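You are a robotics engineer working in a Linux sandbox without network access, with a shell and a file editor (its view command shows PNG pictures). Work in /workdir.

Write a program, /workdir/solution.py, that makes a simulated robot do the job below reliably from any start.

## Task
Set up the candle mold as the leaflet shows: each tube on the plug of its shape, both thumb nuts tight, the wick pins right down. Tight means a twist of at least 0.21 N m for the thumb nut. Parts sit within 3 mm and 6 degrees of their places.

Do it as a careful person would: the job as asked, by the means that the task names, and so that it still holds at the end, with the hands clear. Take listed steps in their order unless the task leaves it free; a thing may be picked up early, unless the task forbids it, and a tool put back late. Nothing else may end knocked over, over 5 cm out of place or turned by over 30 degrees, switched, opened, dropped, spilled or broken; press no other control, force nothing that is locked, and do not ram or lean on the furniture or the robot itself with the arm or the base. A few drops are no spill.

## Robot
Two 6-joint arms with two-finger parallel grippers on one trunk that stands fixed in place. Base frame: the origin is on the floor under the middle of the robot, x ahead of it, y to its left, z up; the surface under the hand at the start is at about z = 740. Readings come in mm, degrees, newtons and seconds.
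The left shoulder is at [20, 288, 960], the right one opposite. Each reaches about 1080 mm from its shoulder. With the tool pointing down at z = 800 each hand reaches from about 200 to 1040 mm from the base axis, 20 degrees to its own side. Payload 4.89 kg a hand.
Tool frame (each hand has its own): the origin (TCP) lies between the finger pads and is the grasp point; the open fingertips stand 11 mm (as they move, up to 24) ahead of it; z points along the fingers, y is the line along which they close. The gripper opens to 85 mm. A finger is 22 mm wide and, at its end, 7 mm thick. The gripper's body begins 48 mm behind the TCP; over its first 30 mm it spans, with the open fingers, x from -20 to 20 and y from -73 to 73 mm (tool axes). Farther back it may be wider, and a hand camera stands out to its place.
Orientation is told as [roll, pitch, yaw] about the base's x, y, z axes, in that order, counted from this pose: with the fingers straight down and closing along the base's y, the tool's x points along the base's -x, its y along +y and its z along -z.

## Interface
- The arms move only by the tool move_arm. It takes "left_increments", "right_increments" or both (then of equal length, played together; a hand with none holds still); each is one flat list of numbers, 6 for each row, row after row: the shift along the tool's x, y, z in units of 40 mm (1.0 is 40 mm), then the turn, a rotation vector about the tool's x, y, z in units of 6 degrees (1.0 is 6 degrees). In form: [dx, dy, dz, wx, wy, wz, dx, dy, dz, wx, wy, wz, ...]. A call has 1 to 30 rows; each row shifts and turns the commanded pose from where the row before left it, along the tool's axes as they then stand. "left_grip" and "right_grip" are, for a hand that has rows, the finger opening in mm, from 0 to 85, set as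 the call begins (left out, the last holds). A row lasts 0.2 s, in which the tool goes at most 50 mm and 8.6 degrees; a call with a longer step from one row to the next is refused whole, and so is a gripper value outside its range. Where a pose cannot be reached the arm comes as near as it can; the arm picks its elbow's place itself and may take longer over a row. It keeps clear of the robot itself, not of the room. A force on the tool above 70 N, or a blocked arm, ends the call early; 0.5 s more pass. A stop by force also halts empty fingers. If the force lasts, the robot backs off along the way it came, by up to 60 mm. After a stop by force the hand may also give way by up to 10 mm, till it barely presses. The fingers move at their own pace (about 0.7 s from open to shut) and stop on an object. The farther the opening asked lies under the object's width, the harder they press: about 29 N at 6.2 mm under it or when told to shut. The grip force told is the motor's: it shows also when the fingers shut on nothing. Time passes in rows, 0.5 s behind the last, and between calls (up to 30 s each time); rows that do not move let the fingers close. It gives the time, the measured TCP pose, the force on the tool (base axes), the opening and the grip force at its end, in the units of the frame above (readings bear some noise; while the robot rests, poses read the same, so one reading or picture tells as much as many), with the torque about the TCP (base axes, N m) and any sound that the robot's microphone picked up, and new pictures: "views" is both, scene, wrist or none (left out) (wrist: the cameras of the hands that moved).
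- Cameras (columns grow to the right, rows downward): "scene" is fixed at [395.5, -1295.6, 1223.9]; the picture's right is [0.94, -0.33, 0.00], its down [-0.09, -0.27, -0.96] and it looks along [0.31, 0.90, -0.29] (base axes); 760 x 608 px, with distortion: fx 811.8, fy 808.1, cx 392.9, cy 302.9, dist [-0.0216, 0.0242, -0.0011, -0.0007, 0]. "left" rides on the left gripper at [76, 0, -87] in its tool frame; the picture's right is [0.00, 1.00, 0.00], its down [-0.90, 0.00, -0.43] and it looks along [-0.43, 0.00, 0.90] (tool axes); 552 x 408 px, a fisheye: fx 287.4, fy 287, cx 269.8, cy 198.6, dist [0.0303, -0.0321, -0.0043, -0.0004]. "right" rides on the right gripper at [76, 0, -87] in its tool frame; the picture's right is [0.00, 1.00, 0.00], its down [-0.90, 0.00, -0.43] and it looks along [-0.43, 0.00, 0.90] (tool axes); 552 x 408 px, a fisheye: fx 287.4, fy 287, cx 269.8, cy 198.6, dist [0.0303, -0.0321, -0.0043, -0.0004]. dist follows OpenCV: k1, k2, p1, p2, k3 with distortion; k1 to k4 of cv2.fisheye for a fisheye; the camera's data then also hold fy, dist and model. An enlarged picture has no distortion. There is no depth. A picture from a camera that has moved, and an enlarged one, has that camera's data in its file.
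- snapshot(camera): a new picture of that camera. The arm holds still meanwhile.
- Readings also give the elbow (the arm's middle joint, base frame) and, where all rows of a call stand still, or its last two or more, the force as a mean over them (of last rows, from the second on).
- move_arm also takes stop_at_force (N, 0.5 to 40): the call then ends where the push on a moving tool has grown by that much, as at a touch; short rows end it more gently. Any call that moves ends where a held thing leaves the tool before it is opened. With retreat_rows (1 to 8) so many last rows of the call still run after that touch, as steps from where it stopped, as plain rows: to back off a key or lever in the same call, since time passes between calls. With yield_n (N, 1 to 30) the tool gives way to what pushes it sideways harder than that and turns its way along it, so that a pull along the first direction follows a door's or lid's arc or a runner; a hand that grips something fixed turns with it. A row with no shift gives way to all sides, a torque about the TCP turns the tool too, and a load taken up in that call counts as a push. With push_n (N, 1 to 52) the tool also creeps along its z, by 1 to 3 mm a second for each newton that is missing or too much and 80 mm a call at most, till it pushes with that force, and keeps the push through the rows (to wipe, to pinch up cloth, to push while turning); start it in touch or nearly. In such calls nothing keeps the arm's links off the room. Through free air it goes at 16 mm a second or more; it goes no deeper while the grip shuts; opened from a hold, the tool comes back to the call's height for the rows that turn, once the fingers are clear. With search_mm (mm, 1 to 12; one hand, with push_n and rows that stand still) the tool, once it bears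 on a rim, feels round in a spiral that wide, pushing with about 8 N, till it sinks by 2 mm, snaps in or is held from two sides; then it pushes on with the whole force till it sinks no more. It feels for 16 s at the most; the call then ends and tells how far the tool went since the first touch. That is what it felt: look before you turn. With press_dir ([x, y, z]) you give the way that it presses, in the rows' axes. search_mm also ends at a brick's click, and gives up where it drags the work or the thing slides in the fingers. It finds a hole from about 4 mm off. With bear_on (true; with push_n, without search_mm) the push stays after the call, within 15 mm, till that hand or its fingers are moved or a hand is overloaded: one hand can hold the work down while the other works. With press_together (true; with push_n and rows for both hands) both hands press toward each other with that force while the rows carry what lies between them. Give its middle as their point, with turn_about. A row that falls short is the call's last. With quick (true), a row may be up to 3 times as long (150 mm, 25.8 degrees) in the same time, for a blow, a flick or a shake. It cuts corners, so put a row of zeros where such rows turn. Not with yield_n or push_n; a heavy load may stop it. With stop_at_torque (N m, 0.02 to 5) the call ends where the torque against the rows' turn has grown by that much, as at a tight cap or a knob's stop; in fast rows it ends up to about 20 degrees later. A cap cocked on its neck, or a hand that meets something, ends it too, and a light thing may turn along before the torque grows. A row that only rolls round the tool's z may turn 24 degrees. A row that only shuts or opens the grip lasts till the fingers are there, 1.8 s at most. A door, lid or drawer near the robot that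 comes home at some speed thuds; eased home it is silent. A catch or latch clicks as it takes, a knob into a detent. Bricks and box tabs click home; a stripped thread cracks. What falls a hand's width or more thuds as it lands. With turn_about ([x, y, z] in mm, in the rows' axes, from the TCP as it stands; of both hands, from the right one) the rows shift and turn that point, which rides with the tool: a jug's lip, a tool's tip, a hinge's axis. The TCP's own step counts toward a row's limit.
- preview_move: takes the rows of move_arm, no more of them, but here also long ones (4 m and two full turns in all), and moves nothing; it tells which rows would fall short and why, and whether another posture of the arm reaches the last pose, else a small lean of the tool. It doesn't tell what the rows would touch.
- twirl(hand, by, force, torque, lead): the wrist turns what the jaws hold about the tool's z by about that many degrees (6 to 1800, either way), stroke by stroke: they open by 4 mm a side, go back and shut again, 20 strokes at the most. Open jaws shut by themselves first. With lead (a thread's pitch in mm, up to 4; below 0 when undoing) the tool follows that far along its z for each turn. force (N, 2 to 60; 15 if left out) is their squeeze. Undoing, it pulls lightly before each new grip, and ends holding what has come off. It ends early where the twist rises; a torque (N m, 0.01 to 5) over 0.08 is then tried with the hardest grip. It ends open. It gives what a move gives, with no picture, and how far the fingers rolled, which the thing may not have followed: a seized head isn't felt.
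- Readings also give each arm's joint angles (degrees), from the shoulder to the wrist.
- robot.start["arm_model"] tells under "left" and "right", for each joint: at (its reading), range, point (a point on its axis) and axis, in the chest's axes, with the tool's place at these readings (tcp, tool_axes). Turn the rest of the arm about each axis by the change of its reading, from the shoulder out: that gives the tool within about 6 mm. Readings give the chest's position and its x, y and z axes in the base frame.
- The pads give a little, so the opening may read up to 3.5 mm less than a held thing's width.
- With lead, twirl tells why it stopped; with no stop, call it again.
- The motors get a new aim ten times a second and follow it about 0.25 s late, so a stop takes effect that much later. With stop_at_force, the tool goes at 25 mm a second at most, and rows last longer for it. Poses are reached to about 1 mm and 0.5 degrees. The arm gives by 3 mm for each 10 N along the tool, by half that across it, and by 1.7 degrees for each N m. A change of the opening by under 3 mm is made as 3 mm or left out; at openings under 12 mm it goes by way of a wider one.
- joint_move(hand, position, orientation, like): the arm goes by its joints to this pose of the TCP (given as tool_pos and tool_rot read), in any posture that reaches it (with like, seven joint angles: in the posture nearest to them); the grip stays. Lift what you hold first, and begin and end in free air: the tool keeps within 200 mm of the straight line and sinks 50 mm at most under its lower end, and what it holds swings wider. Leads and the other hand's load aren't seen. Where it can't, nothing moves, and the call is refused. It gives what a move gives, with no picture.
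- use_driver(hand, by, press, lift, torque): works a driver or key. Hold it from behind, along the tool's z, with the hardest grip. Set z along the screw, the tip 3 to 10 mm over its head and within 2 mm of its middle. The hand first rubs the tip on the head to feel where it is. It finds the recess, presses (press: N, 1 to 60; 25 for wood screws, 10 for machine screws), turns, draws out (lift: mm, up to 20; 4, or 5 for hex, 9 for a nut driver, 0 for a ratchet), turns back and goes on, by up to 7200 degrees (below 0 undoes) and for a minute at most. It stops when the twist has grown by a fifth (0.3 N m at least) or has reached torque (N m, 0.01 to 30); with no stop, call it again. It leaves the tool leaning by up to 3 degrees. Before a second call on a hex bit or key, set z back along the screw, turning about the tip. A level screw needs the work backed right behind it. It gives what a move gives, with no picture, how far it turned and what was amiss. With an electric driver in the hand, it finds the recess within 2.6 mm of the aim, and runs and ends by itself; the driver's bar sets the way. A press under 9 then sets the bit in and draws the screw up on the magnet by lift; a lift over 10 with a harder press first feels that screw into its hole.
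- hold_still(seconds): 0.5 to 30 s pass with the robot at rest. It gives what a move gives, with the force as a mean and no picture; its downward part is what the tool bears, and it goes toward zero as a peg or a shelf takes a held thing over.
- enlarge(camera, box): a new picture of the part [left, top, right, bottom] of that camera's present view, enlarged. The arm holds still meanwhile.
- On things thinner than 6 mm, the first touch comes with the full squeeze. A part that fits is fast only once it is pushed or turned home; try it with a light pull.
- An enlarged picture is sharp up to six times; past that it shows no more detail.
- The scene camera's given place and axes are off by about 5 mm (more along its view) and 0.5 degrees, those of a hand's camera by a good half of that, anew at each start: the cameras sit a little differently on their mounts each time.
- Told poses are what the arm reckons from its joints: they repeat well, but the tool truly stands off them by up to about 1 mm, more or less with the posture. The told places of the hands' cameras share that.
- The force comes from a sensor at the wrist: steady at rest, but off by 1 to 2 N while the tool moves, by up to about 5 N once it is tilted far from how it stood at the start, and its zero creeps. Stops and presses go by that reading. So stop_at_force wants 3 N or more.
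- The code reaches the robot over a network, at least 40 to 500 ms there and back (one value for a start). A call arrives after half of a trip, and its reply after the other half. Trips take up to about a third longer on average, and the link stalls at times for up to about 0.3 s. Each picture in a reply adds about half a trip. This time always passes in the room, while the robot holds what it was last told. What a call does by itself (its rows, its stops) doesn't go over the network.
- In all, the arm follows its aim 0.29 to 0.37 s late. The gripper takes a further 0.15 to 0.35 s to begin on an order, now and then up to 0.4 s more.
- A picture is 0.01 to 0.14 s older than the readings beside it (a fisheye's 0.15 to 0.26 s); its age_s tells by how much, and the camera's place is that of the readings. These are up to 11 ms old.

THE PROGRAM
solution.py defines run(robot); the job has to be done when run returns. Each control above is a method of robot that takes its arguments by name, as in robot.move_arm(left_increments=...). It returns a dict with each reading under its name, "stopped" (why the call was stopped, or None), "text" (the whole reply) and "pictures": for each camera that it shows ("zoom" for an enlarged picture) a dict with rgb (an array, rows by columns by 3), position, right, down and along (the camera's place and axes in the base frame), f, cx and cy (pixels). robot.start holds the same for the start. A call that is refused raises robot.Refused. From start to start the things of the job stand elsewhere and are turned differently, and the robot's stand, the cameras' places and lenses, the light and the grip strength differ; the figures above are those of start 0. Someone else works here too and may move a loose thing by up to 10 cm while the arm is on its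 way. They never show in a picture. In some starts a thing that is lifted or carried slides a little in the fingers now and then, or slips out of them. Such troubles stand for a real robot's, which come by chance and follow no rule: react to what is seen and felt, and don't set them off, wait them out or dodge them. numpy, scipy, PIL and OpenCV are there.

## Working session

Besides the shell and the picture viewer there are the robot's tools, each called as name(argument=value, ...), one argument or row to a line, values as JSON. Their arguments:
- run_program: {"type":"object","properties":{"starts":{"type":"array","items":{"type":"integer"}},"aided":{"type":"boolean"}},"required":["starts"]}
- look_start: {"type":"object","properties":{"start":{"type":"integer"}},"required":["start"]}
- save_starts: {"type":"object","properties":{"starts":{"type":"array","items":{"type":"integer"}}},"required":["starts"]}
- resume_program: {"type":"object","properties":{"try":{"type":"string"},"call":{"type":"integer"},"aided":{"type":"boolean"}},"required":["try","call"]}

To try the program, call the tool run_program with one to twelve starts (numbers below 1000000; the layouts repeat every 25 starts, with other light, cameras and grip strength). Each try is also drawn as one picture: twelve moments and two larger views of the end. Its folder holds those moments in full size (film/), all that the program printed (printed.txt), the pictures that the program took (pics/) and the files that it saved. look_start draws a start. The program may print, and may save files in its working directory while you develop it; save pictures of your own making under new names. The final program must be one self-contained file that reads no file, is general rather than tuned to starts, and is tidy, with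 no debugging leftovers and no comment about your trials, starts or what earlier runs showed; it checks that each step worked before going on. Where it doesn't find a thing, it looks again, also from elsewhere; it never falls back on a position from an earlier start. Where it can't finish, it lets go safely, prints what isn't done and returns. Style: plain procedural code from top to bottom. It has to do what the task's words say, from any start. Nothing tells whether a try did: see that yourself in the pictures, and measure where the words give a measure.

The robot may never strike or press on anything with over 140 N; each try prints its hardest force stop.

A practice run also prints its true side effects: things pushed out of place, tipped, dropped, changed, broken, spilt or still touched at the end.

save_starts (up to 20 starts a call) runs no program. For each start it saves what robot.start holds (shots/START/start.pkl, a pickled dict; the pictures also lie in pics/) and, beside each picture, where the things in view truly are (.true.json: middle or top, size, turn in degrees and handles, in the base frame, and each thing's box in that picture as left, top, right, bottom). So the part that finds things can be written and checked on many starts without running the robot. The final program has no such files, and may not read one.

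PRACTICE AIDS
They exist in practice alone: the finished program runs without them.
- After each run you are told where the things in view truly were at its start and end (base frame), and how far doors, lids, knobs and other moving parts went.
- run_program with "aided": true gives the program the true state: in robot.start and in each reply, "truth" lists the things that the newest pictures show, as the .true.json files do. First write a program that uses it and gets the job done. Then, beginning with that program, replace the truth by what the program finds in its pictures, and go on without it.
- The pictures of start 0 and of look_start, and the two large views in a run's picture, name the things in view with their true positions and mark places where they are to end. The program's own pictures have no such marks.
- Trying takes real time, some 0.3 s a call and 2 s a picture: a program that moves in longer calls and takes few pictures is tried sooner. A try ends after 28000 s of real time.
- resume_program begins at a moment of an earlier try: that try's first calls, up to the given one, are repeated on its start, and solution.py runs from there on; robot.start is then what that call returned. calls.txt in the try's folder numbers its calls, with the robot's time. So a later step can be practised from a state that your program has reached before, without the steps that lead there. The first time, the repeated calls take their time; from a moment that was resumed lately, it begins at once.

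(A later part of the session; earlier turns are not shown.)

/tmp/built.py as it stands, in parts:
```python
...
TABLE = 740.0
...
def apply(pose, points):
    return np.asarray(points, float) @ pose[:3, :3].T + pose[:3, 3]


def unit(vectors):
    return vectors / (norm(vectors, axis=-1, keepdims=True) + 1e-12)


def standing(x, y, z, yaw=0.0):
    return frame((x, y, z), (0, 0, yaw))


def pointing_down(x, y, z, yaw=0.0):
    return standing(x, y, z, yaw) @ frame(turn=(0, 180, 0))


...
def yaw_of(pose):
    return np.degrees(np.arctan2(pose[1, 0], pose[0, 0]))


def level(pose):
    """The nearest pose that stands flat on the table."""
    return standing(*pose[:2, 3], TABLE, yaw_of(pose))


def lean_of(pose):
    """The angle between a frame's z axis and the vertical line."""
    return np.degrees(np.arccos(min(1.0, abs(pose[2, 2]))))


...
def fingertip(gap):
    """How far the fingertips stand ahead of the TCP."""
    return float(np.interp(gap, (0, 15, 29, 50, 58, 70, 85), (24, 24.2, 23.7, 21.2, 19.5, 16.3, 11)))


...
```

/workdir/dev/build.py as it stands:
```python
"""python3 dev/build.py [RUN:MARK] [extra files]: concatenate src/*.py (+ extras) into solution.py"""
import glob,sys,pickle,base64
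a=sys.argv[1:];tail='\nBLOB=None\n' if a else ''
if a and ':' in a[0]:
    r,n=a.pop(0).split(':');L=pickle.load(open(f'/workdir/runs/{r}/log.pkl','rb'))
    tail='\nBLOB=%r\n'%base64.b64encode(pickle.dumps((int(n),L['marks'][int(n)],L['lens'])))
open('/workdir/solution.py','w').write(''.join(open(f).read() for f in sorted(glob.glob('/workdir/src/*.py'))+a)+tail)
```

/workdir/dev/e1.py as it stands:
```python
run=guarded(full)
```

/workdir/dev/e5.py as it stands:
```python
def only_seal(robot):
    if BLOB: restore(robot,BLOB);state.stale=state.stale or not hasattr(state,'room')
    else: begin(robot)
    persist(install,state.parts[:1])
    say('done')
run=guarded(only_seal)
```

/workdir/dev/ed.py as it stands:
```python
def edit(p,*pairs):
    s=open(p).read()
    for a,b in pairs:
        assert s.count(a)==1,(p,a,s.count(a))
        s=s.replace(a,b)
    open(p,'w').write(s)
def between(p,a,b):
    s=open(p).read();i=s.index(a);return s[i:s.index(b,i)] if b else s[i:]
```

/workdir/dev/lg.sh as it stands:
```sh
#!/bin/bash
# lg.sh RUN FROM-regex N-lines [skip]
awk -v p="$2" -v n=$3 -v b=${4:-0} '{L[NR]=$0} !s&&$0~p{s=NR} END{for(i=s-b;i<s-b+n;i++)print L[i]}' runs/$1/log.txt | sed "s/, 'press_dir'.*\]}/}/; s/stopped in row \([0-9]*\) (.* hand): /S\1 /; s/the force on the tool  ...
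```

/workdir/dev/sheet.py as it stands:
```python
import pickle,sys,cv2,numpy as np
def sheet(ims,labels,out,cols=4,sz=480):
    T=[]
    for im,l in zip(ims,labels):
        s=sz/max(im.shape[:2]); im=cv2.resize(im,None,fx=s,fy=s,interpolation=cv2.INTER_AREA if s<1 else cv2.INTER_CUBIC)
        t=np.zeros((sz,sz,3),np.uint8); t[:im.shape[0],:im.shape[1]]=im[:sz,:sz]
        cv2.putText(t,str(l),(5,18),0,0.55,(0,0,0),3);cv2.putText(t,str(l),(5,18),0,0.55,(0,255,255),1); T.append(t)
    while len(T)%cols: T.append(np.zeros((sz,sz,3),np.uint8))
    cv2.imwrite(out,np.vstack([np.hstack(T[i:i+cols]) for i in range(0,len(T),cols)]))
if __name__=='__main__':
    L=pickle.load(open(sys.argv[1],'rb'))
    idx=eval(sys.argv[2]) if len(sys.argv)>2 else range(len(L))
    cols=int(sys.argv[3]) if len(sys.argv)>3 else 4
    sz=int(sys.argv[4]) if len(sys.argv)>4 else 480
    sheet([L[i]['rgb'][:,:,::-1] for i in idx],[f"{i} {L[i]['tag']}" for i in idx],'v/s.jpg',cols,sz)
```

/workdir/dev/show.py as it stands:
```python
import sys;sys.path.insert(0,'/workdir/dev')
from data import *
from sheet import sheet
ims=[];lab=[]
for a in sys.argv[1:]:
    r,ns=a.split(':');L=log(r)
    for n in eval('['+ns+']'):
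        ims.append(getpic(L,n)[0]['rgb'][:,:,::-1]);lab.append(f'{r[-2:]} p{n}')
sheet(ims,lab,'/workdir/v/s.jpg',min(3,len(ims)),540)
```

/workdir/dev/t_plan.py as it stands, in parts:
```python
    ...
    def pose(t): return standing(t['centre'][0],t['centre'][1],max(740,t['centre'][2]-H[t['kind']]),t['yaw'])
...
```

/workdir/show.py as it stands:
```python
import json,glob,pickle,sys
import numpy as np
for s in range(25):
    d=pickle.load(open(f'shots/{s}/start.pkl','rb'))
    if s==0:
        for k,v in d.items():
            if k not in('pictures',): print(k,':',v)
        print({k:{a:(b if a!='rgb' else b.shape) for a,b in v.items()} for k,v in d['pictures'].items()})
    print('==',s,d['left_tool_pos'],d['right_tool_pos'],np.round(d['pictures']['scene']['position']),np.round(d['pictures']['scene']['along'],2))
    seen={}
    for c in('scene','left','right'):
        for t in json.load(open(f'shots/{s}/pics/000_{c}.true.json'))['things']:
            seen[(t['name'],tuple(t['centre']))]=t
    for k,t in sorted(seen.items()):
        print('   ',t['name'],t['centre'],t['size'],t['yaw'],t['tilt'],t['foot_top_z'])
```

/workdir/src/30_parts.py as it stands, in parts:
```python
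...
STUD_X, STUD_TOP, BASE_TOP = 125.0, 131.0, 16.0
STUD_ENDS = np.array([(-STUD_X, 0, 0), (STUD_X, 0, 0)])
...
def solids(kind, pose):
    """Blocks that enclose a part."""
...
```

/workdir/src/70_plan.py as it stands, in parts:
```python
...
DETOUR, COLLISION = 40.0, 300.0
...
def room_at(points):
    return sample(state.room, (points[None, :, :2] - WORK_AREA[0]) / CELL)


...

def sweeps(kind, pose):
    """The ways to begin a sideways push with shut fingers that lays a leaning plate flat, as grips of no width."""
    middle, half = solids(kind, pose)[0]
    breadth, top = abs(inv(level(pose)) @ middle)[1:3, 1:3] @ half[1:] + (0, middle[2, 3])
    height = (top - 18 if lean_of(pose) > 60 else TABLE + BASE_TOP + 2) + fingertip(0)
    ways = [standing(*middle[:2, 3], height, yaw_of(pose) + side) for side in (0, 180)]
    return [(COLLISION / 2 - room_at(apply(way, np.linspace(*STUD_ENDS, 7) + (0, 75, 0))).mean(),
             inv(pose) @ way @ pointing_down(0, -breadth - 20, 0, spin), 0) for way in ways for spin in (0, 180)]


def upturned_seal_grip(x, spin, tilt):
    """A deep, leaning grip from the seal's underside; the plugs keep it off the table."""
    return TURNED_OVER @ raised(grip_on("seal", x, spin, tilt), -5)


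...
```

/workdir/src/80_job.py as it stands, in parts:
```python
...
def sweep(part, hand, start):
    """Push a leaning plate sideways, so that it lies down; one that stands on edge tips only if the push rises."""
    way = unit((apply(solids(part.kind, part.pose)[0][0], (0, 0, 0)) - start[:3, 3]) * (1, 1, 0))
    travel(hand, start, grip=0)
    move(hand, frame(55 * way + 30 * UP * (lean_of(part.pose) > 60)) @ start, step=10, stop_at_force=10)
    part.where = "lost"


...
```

resume_program(
  try="040_start5",
  call=216,
)

```text
start 5: the program ran to its end; ended at 1478 s after 195 calls; force stops 0; side effects: none; picture: runs/043_start5/film.png
truly, at the start (base frame, mm): mold base middle [654.0, -173.0, 805.0], turned -177.0 degrees; mold seal middle [820.0, -462.0, 762.0], turned -4.0 degrees; round mold tube middle [767.0, 177.0, 777.0], turned 130.0 degrees; hexagonal mold tube middle [720.0, 22.0, 777.0], turned -93.0 degrees; square mold tube middle [822.0, -52.0, 777.0], turned -114.0 degrees; clamp bar middle [815.0, -539.0, 760.0], turned -4.0 degrees; wick pin middle [891.0, -136.0, 802.0], turned -79.0 degrees; wick pin middle [898.0, -187.0, 802.0], turned -79.0 degrees; wick pin middle [909.0, -234.0, 802.0], turned -79.0 degrees; thumb nut middle [684.0, -390.0, 748.0], turned -175.0 degrees; thumb nut middle [716.0, -332.0, 748.0], turned -80.0 degrees; parts rest middle [818.0, -494.0, 747.0], turned -4.0 degrees
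truly, at the end (base frame, mm): mold base middle [654.0, -170.0, 805.0], turned -176.0 degrees; mold seal middle [654.0, -170.0, 764.0], turned -176.0 degrees; round mold tube middle [767.0, 177.0, 777.0], turned 130.0 degrees; hexagonal mold tube middle [720.0, 22.0, 777.0], turned -93.0 degrees; square mold tube middle [832.0, -37.0, 777.0], turned -132.0 degrees; clamp bar middle [815.0, -539.0, 760.0], turned -4.0 degrees; wick pin middle [891.0, -136.0, 802.0], turned -79.0 degrees; wick pin middle [898.0, -187.0, 802.0], turned -79.0 degrees; wick pin middle [909.0, -234.0, 802.0], turned -79.0 degrees; thumb nut middle [684.0, -390.0, 748.0], turned -175.0 degrees; thumb nut middle [716.0, -332.0, 748.0], turned -80.0 degrees; pin block middle [900.0, -187.0, 758.0], turned -79.0 degrees; parts rest middle [818.0, -494.0, 747.0], turned -4.0 degrees
t764 a seal is not to be seen | SWEEP | t876 seal does not lie flat | SWEEP | t980 seal does not lie flat | SWEEP | t1070 seal does not lie flat | SWEEP | t1156 seal does not lie flat | SWEEP | t1256 seal does not lie flat | lay seal | done
```

```bash
cd /workdir && python3 dev/build.py 040_start23:101 dev/dbg.py dev/e5.py
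```

```text
(no output)
```

resume_program(
  try="040_start23",
  call=101,
)

```text
start 23: the program ran to its end; ended at 1338 s after 285 calls; force stops 0; side effects: mould seal is still touched; picture: runs/044_start23/film.png
truly, at the start (base frame, mm): mold base middle [663.0, 40.0, 805.0], turned 88.0 degrees; mold seal middle [697.0, -227.0, 759.0], turned 150.0 degrees; round mold tube middle [675.0, 310.0, 777.0], turned -110.0 degrees; hexagonal mold tube middle [829.0, 110.0, 777.0], turned 81.0 degrees; square mold tube middle [932.0, 171.0, 777.0], turned -59.0 degrees; clamp bar middle [751.0, -523.0, 746.0], turned -106.0 degrees; wick pin middle [888.0, -32.0, 802.0], turned -72.0 degrees; wick pin middle [902.0, -81.0, 802.0], turned -72.0 degrees; wick pin middle [919.0, -127.0, 802.0], turned -72.0 degrees; thumb nut middle [738.0, -193.0, 748.0], turned -104.0 degrees; thumb nut middle [820.0, -213.0, 748.0], turned -104.0 degrees; parts rest middle [802.0, -332.0, 747.0], turned -14.0 degrees
truly, at the end (base frame, mm): mold base middle [660.0, 42.0, 805.0], turned 87.0 degrees; mold seal middle [702.0, -109.0, 759.0], turned 41.0 degrees; round mold tube middle [675.0, 310.0, 777.0], turned -110.0 degrees; hexagonal mold tube middle [829.0, 110.0, 777.0], turned 81.0 degrees; square mold tube middle [932.0, 171.0, 777.0], turned -59.0 degrees; clamp bar middle [751.0, -523.0, 746.0], turned -106.0 degrees; wick pin middle [888.0, -32.0, 802.0], turned -72.0 degrees; wick pin middle [902.0, -81.0, 802.0], turned -72.0 degrees; wick pin middle [919.0, -127.0, 802.0], turned -72.0 degrees; thumb nut middle [738.0, -193.0, 748.0], turned -104.0 degrees; thumb nut middle [820.0, -213.0, 748.0], turned -104.0 degrees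; pin block middle [903.0, -81.0, 758.0], turned -72.0 degrees; parts rest middle [802.0, -332.0, 747.0], turned -13.0 degrees
SWEEP | t383 seal does not lie flat | SWEEP | t470 seal does not lie flat | SWEEP | t555 seal does not lie flat | SWEEP | t640 seal does not lie flat | SWEEP | t729 seal does not lie flat | SWEEP | t816 seal does not lie flat | SWEEP | t903 seal does not lie flat | SWEEP | t988 seal does not lie flat | SWEEP | t1076 seal does not lie flat | SWEEP | t1164 seal does not lie flat | SWEEP | t1250 seal does not lie flat | SWEEP | t1338 seal does not lie flat |  File "solution.py", line 1356, in take
    raise Trouble(f"the {NAMES[part.kind]} does not lie flat")
<run_path>.Trouble: the seal does not lie flat
```

```bash
cd /workdir && python3 dev/build.py 040_start1:115 dev/dbg.py dev/e5.py
```

```text
(no output)
```

resume_program(
  try="040_start1",
  call=115,
)

```text
start 1: the program ran to its end; ended at 473 s after 49 calls; force stops 0; side effects: none; picture: runs/045_start1/film.png
truly, at the start (base frame, mm): mold base middle [732.0, -109.0, 805.0], turned 97.0 degrees; mold seal middle [845.0, -440.0, 762.0], turned 0.0 degrees; round mold tube middle [864.0, 181.0, 777.0], turned 73.0 degrees; hexagonal mold tube middle [937.0, -41.0, 777.0], turned -82.0 degrees; square mold tube middle [919.0, 92.0, 777.0], turned 29.0 degrees; clamp bar middle [833.0, -611.0, 754.0], turned -138.0 degrees; wick pin middle [881.0, -179.0, 802.0], turned -89.0 degrees; wick pin middle [880.0, -230.0, 802.0], turned -89.0 degrees; wick pin middle [883.0, -279.0, 802.0], turned -89.0 degrees; thumb nut middle [649.0, -362.0, 748.0], turned -99.0 degrees; thumb nut middle [778.0, -368.0, 748.0], turned -79.0 degrees
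truly, at the end (base frame, mm): mold base middle [732.0, -109.0, 805.0], turned 97.0 degrees; mold seal middle [732.0, -109.0, 764.0], turned 98.0 degrees; round mold tube middle [864.0, 181.0, 777.0], turned 73.0 degrees; hexagonal mold tube middle [937.0, -41.0, 777.0], turned -82.0 degrees; square mold tube middle [919.0, 92.0, 777.0], turned 29.0 degrees; clamp bar middle [833.0, -611.0, 754.0], turned -138.0 degrees; wick pin middle [886.0, -182.0, 802.0], turned -91.0 degrees; wick pin middle [882.0, -230.0, 802.0], turned -90.0 degrees; wick pin middle [885.0, -279.0, 802.0], turned -90.0 degrees; thumb nut middle [649.0, -362.0, 748.0], turned -99.0 degrees; thumb nut middle [780.0, -368.0, 748.0], turned -79.0 degrees; pin block middle [884.0, -230.0, 758.0], turned -90.0 degrees; parts rest middle [845.0, -472.0, 747.0], turned 0.0 degrees; mold leaflet middle [1092.0, 71.0, 873.0], turned -94.0 degrees
done
```

```bash
cd /workdir && for r in 043_start5 044_start23; do grep -E "fit#[0-9]+ seal|seal grip|_grip': 12|stop_at_force': 10" runs/$r/log.txt | head -24 | sed "s/move_arm //; s/  */ /g; s/\[ /[/g; s/ d \[.*//" | cut -c1-120; echo; done; dev/lg.sh 045_start1 hover 14 0; python3 dev/show.py 044_start23:6,7,22 043_start5:12,20,28
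```

```text
seal grip 167.0 right 0 [660.58 -113.19 803.17 -180. 0. -177.58]
 fit#372 seal pics[12, 13] share 0.57 [659.82 -87.03 768.87 -103.13 -0.15 2.47]
seal grip 167.2 right 0 [660.97 -113.59 803.11 -180. 0. -177.53]
 t878 right {'right_grip': 12.0} [658.4, -59.0, 833.4] F [-0.8, -0.8, 0.6] M [0.14, -0.1, -0.01] gap 12.0 0.0 
seal grip 182.7 right 0 [660.84 -113.12 802.88 -180. 0. -177.8 ]
 fit#1131 seal pics[20, 21] share 0.42 [659.28 -77.56 767.32 72.25 -0.06 2.25]
seal grip 168.0 right 0 [660.71 -113.99 803.38 -180. 0. -177.75]
 t981 right {'right_grip': 12.0} [658.0, -59.3, 833.3] F [-0.5, -1.2, 0.5] M [0.18, -0.06, -0.01] gap 12.0 0.0 
seal grip 181.1 right 0 [660.29 -113.8 802.53 180. 0. -177.81]
 fit#1363 seal pics[28, 29] share 0.41 [659.01 -77.41 768.29 72.42 0.02 2.27]
seal grip 181.1 right 0 [660.45 -113.77 804.35 -180. 0. -177.73]
 t1072 right {'right_grip': 12.0} [658.4, -58.3, 834.3] F [-0.6, -0.9, 0.3] M [0.15, -0.07, 0.0] gap 12.0 0.1 
seal grip 165.8 right 0 [660.56 -114.18 802.24 180. 0. -177.81]
 fit#1615 seal pics[36, 37] share 0.42 [659.15 -77.5 767.48 72.29 -0.1 2.25]
seal grip 190.1 right 0 [658.01 -48.7 803.54 180. 0. -177.75]
 t1158 right {'right_grip': 12.0} [660.1, -104.2, 833.3] F [-0.8, -0.4, 0.1] M [0.07, -0.07, -0.02] gap 12.0 0.1 
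seal grip 166.2 right 0 [663.75 -152.92 782. -180. 0. -176.06]
 fit#1860 seal pics[44, 45] share 0.58 [660.52 -105.77 764.88 -139.02 0.09 -175.95]
seal grip 166.3 right 0 [663.86 -152.79 782. -180. 0. -175.95]
 t1258 right {'right_grip': 12.0} [659.5, -97.8, 781.9] F [-1.1, -1.8, 0.5] M [0.15, -0.21, -0.01] gap 11.7 0.0 
seal grip 42.6 left 58.0 [628.94 -60.23 766.97 179.6 30.8 172.81]
 fit#2615 seal pics[52, 53] share 0.56 [658.24 -61.15 755.86 179.92 0.25 173.08]
seal grip 42.6 left 58.0 [628.04 -57.5 765.32 179.9 30.25 173.03]
 fit#2670 seal pics[54] share 0.56 [660.01 -59.81 916.46 179.11 0.14 172.85]

seal grip 180.5 right 0 [752.36 -161.59 782. 180. 0. -134.08]
 fit#177 seal pics[6, 7] share 0.55 [719.13 -129.86 762.75 151.7 0.01 -134.09]
seal grip 180.7 right 0 [751.83 -161.55 782. -180. 0. -134.09]
 t383 right {'stop_at_force': 10} [721.7, -132.2, 782.8] F [0.6, -0.2, 0.2] M [0.01, 0.1, -0.01] gap 0.0 32.4 stopped in
 t384 right {'right_grip': 12.0} [723.0, -132.7, 782.9] F [2.2, -0.8, 2.3] M [0.03, 0.08, -0.04] gap 12.0 0.1 
seal grip 181.0 right 0 [741.71 -150.08 782. -180. 0. -135.04]
 fit#414 seal pics[14, 15] share 0.56 [711.52 -120.06 764.09 -140.77 -0.04 44.94]
seal grip 181.0 right 0 [741.51 -150.12 782. -180. 0. -135.06]
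 t470 right {'stop_at_force': 10} [715.6, -123.9, 783.9] F [0.4, -1.4, 2.1] M [0.14, 0.12, -0.01] gap 0.0 29.3 stopped i
 t471 right {'right_grip': 12.0} [716.9, -124.7, 783.7] F [1.7, -2.7, 4.3] M [0.1, 0.08, -0.03] gap 12.3 0.0 
seal grip 196.7 right 0 [737.91 -146.74 782. 180. 0. -136.44]
 fit#665 seal pics[22, 23] share 0.57 [709.02 -116.02 765.46 137.65 -0.08 -136.48]
seal grip 196.7 right 0 [737.55 -146.07 782. -180. 0. -136.48]
 t555 right {'stop_at_force': 10} [716.2, -123.3, 783.2] F [0.7, -0.2, 1.2] M [0.0, 0.12, -0.02] gap 0.0 32.2 stopped in
 t557 right {'right_grip': 12.0} [717.0, -124.0, 783.2] F [2.2, -2.2, 2.3] M [0.05, 0.07, -0.02] gap 12.3 0.1 
seal grip 195.9 right 0 [737.37 -145.03 782. 180. 0. -136.5 ]
 fit#905 seal pics[30, 31] share 0.56 [708.91 -114.91 764.91 138.13 0.1 -136.54]
seal grip 210.9 right 0 [737.52 -145.1 782. -180. 0. -136.54]
 t640 right {'stop_at_force': 10} [715.9, -122.0, 783.5] F [1.2, -0.9, 0.0] M [0.11, 0.17, 0.01] gap 0.0 30.1 stopped in
 t642 right {'right_grip': 12.0} [716.7, -122.9, 783.3] F [2.3, -2.2, 2.0] M [0.03, 0.08, -0.01] gap 12.3 0.1 
seal grip 194.7 right 0 [736.96 -145.29 782. -180. 0. -136.88]
 fit#1149 seal pics[38, 39] share 0.58 [708.18 -114.68 765.26 138.34 -0.05 -136.88]
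seal grip 224.7 right 0 [736.66 -145.09 782. -180. 0. -136.88]
 t729 right {'stop_at_force': 10} [715.0, -122.5, 782.7] F [1.1, -0.2, 0.1] M [0.04, 0.15, -0.01] gap 0.0 29.2 stopped i

 hover [-0.02 -1.1 139.42 0.09 -0.09 -179.71]
 t456 left {'saf': 5} [733.2, -131.7, 895.5] F [-0.9, -0.2, 0.6] M [0.01, -0.03, 0.0] gap 44.9 25.2 S2 
 t462 left {'push_n': 4} [733.4, -131.6, 887.2] F [-0.2, -0.7, -1.0] M [0.16, -0.13, -0.12] gap 58.1 25.7 
 fit#210 seal pics[11] share 0.78 [729.07 -110.49 865.32 0.37 -0.2 97.61] d [-0.36 0.36 1.99 0.65 0.01 0.1 ]
 in hand [19.75 -1.41 23.47 179.98 -4.2 -0.18] gap 58.1 25.7
 trued [-0.35 -0.49 125.5 0.44 -0.08 -179.74]
 t469 left {'saf': 5} [734.8, -131.5, 778.1] F [-1.1, 0.5, 0.3] M [-0.02, -0.08, -0.02] gap 58.1 25.4 S12 
 touch [0.29 0.51 16.2 0.24 -0.08 -179.85]
 t471 left {'left_grip': 70.0} [734.8, -131.5, 777.9] F [-0.3, -1.2, 0.8] M [0.17, -0.03, 0.0] gap 70.4 0.0 
 fit#212 seal pics[12] share 0.69 [730.11 -110.44 756.61 0.1 0. 97.69] d [-0.26 -0.15 0.62 0.07 0.02 0.13]
```

View /workdir/v/s.jpg

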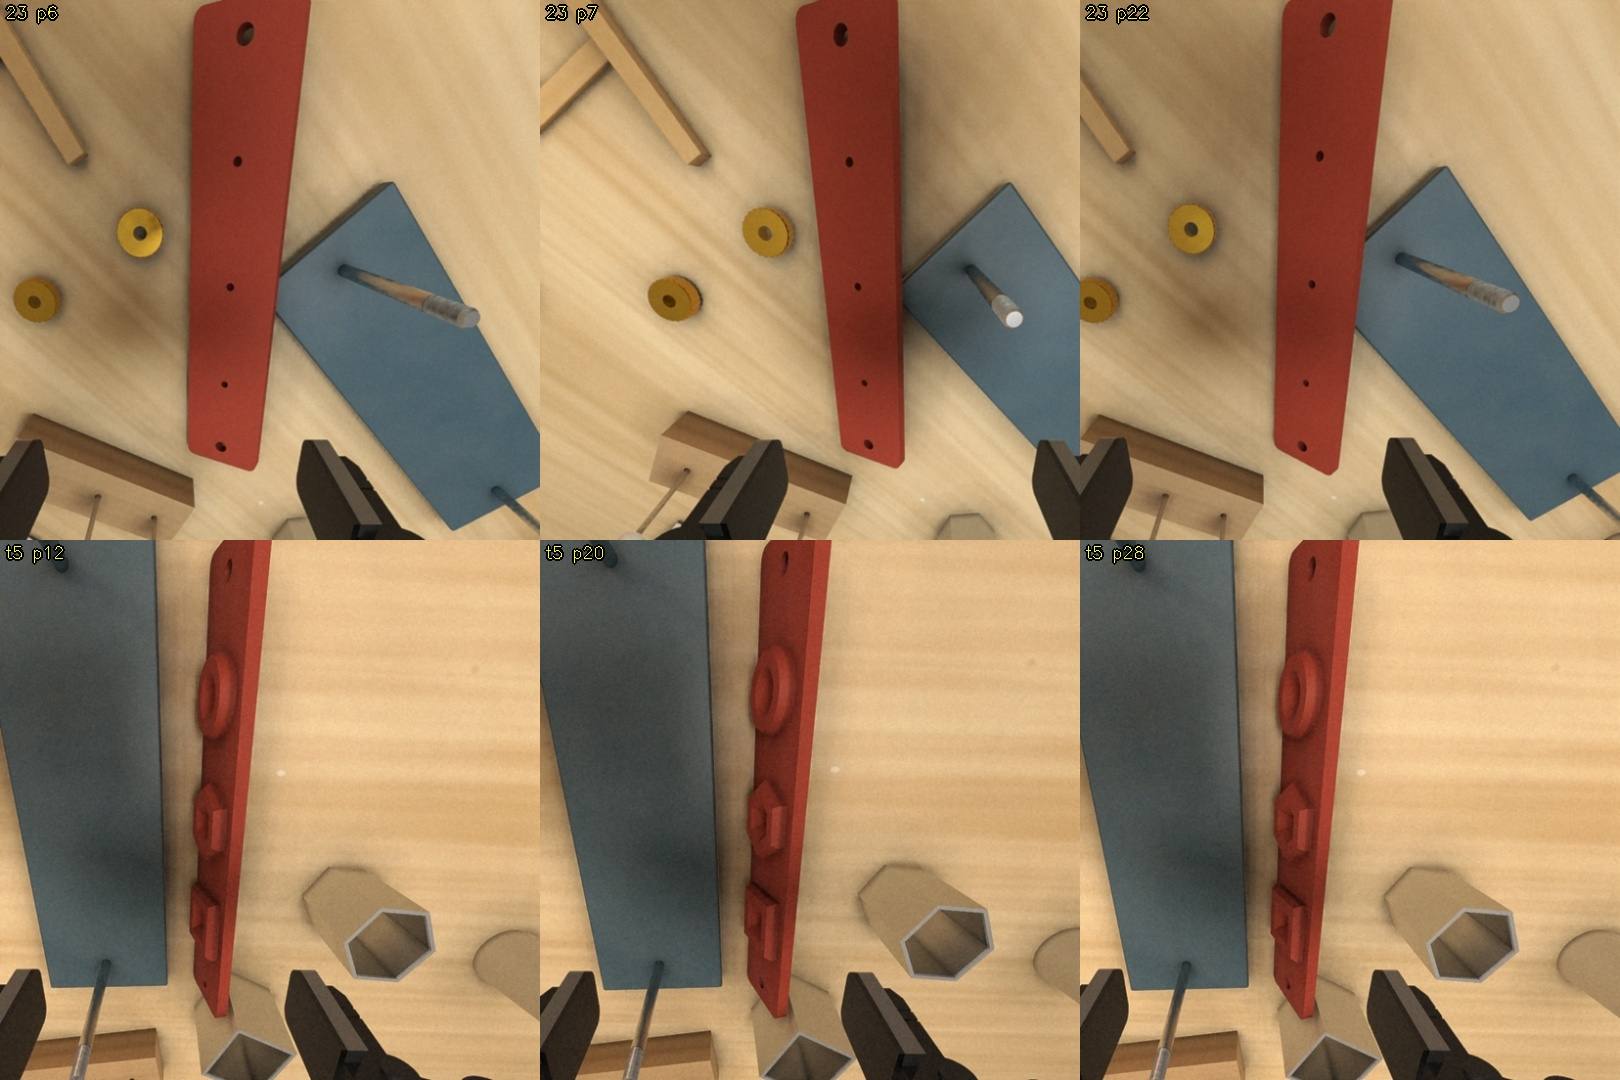

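```bash
cd /workdir && python3 - <<'E'
import sys;sys.path.insert(0,'dev')
from ed import *
p='src/70_plan.py'
edit(p,(between(p,'def sweeps(','def upturned_seal_grip('),'''def sweeps(kind, pose):
    """The ways to begin a sideways push with shut fingers that lays a leaning plate flat, as grips of no width."""
    middle, half = solids(kind, pose)[0]
    breadth, on_edge = abs(inv(level(pose)) @ middle)[1, 1:3] @ half[1:], lean_of(pose) > 60
    height = (middle[2, 3] - half[1] / 3 if on_edge else TABLE + BASE_TOP + 2) + fingertip(0)
    ways = [standing(*middle[:2, 3], height, yaw_of(pose) + side) for side in (0, 180)]
    return [(COLLISION / 2 + abs(x) / 8 - room_at(apply(way, np.linspace(*STUD_ENDS, 7) + (0, 75, 0))).mean(),
             inv(pose) @ way @ pointing_down(x, -breadth - 21, 0, spin), 0)
            for way in ways if on_edge or way[:3, 1] @ pose[:3, 2] * pose[2, 2] > 0
            for x in (0, -30, 30, -60, 60) for spin in range(0, 360, 90)]


'''))
p='src/80_job.py'
edit(p,('''    way = unit((apply(solids(part.kind, part.pose)[0][0], (0, 0, 0)) - start[:3, 3]) * (1, 1, 0))
''','''    across = level(part.pose)[:3, 1]
    way = across * np.sign(across @ (part.pose - start)[:3, 3])
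'''))
E
python3 dev/build.py 040_start5:231 dev/dbg.py dev/e5.py
```

```text
(no output)
```

resume_program(
  try="040_start5",
  call=231,
)

```text
start 5: the program ran to its end; ended at 1030 s after 74 calls; force stops 0; side effects: none; picture: runs/046_start5/film.png
truly, at the start (base frame, mm): mold base middle [654.0, -173.0, 805.0], turned -177.0 degrees; mold seal middle [820.0, -462.0, 762.0], turned -4.0 degrees; round mold tube middle [767.0, 177.0, 777.0], turned 130.0 degrees; hexagonal mold tube middle [720.0, 22.0, 777.0], turned -93.0 degrees; square mold tube middle [822.0, -52.0, 777.0], turned -114.0 degrees; clamp bar middle [815.0, -539.0, 760.0], turned -4.0 degrees; wick pin middle [891.0, -136.0, 802.0], turned -79.0 degrees; wick pin middle [898.0, -187.0, 802.0], turned -79.0 degrees; wick pin middle [909.0, -234.0, 802.0], turned -79.0 degrees; thumb nut middle [684.0, -390.0, 748.0], turned -175.0 degrees; thumb nut middle [716.0, -332.0, 748.0], turned -80.0 degrees; parts rest middle [818.0, -494.0, 747.0], turned -4.0 degrees
truly, at the end (base frame, mm): mold base middle [654.0, -170.0, 805.0], turned -176.0 degrees; mold seal middle [655.0, -169.0, 764.0], turned -176.0 degrees; round mold tube middle [767.0, 177.0, 777.0], turned 130.0 degrees; hexagonal mold tube middle [720.0, 22.0, 777.0], turned -93.0 degrees; square mold tube middle [832.0, -32.0, 777.0], turned -139.0 degrees; clamp bar middle [815.0, -539.0, 760.0], turned -4.0 degrees; wick pin middle [891.0, -136.0, 802.0], turned -79.0 degrees; wick pin middle [898.0, -187.0, 802.0], turned -79.0 degrees; wick pin middle [909.0, -234.0, 802.0], turned -79.0 degrees; thumb nut middle [684.0, -390.0, 748.0], turned -175.0 degrees; thumb nut middle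 [716.0, -332.0, 748.0], turned -80.0 degrees; pin block middle [900.0, -187.0, 758.0], turned -79.0 degrees; parts rest middle [818.0, -494.0, 747.0], turned -4.0 degrees; mold leaflet middle [1112.0, -70.0, 873.0], turned -92.0 degrees
SWEEP | t875 seal does not lie flat | done
```

```bash
cd /workdir && python3 dev/build.py 040_start23:101 dev/dbg.py dev/e5.py
```

```text
(no output)
```

resume_program(
  try="040_start23",
  call=101,
)

```text
start 23: the program ran to its end; ended at 797 s after 147 calls; force stops 0; side effects: none; picture: runs/047_start23/film.png
truly, at the start (base frame, mm): mold base middle [663.0, 40.0, 805.0], turned 88.0 degrees; mold seal middle [697.0, -227.0, 759.0], turned 150.0 degrees; round mold tube middle [675.0, 310.0, 777.0], turned -110.0 degrees; hexagonal mold tube middle [829.0, 110.0, 777.0], turned 81.0 degrees; square mold tube middle [932.0, 171.0, 777.0], turned -59.0 degrees; clamp bar middle [751.0, -523.0, 746.0], turned -106.0 degrees; wick pin middle [888.0, -32.0, 802.0], turned -72.0 degrees; wick pin middle [902.0, -81.0, 802.0], turned -72.0 degrees; wick pin middle [919.0, -127.0, 802.0], turned -72.0 degrees; thumb nut middle [738.0, -193.0, 748.0], turned -104.0 degrees; thumb nut middle [820.0, -213.0, 748.0], turned -104.0 degrees; parts rest middle [802.0, -332.0, 747.0], turned -14.0 degrees
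truly, at the end (base frame, mm): mold base middle [663.0, 39.0, 805.0], turned 88.0 degrees; mold seal middle [663.0, 39.0, 764.0], turned 88.0 degrees; round mold tube middle [675.0, 310.0, 777.0], turned -110.0 degrees; hexagonal mold tube middle [829.0, 110.0, 777.0], turned 81.0 degrees; square mold tube middle [932.0, 171.0, 777.0], turned -59.0 degrees; clamp bar middle [751.0, -523.0, 746.0], turned -106.0 degrees; wick pin middle [888.0, -32.0, 802.0], turned -72.0 degrees; wick pin middle [902.0, -81.0, 802.0], turned -72.0 degrees; wick pin middle [919.0, -127.0, 802.0], turned -72.0 degrees; thumb nut middle [738.0, -193.0, 748.0], turned -104.0 degrees; thumb nut middle [820.0, -213.0, 748.0], turned -104.0 degrees; pin block middle [903.0, -81.0, 758.0], turned -72.0 degrees; parts rest middle [802.0, -332.0, 747.0], turned -13.0 degrees; mold leaflet middle [1105.0, 113.0, 873.0], turned -88.0 degrees
SWEEP | t384 seal does not lie flat | SWEEP | t480 seal does not lie flat | SWEEP | t573 seal does not lie flat | lay seal | done
```

```bash
cd /workdir && python3 dev/build.py dev/dbg.py dev/e1.py
```

```text
(no output)
```

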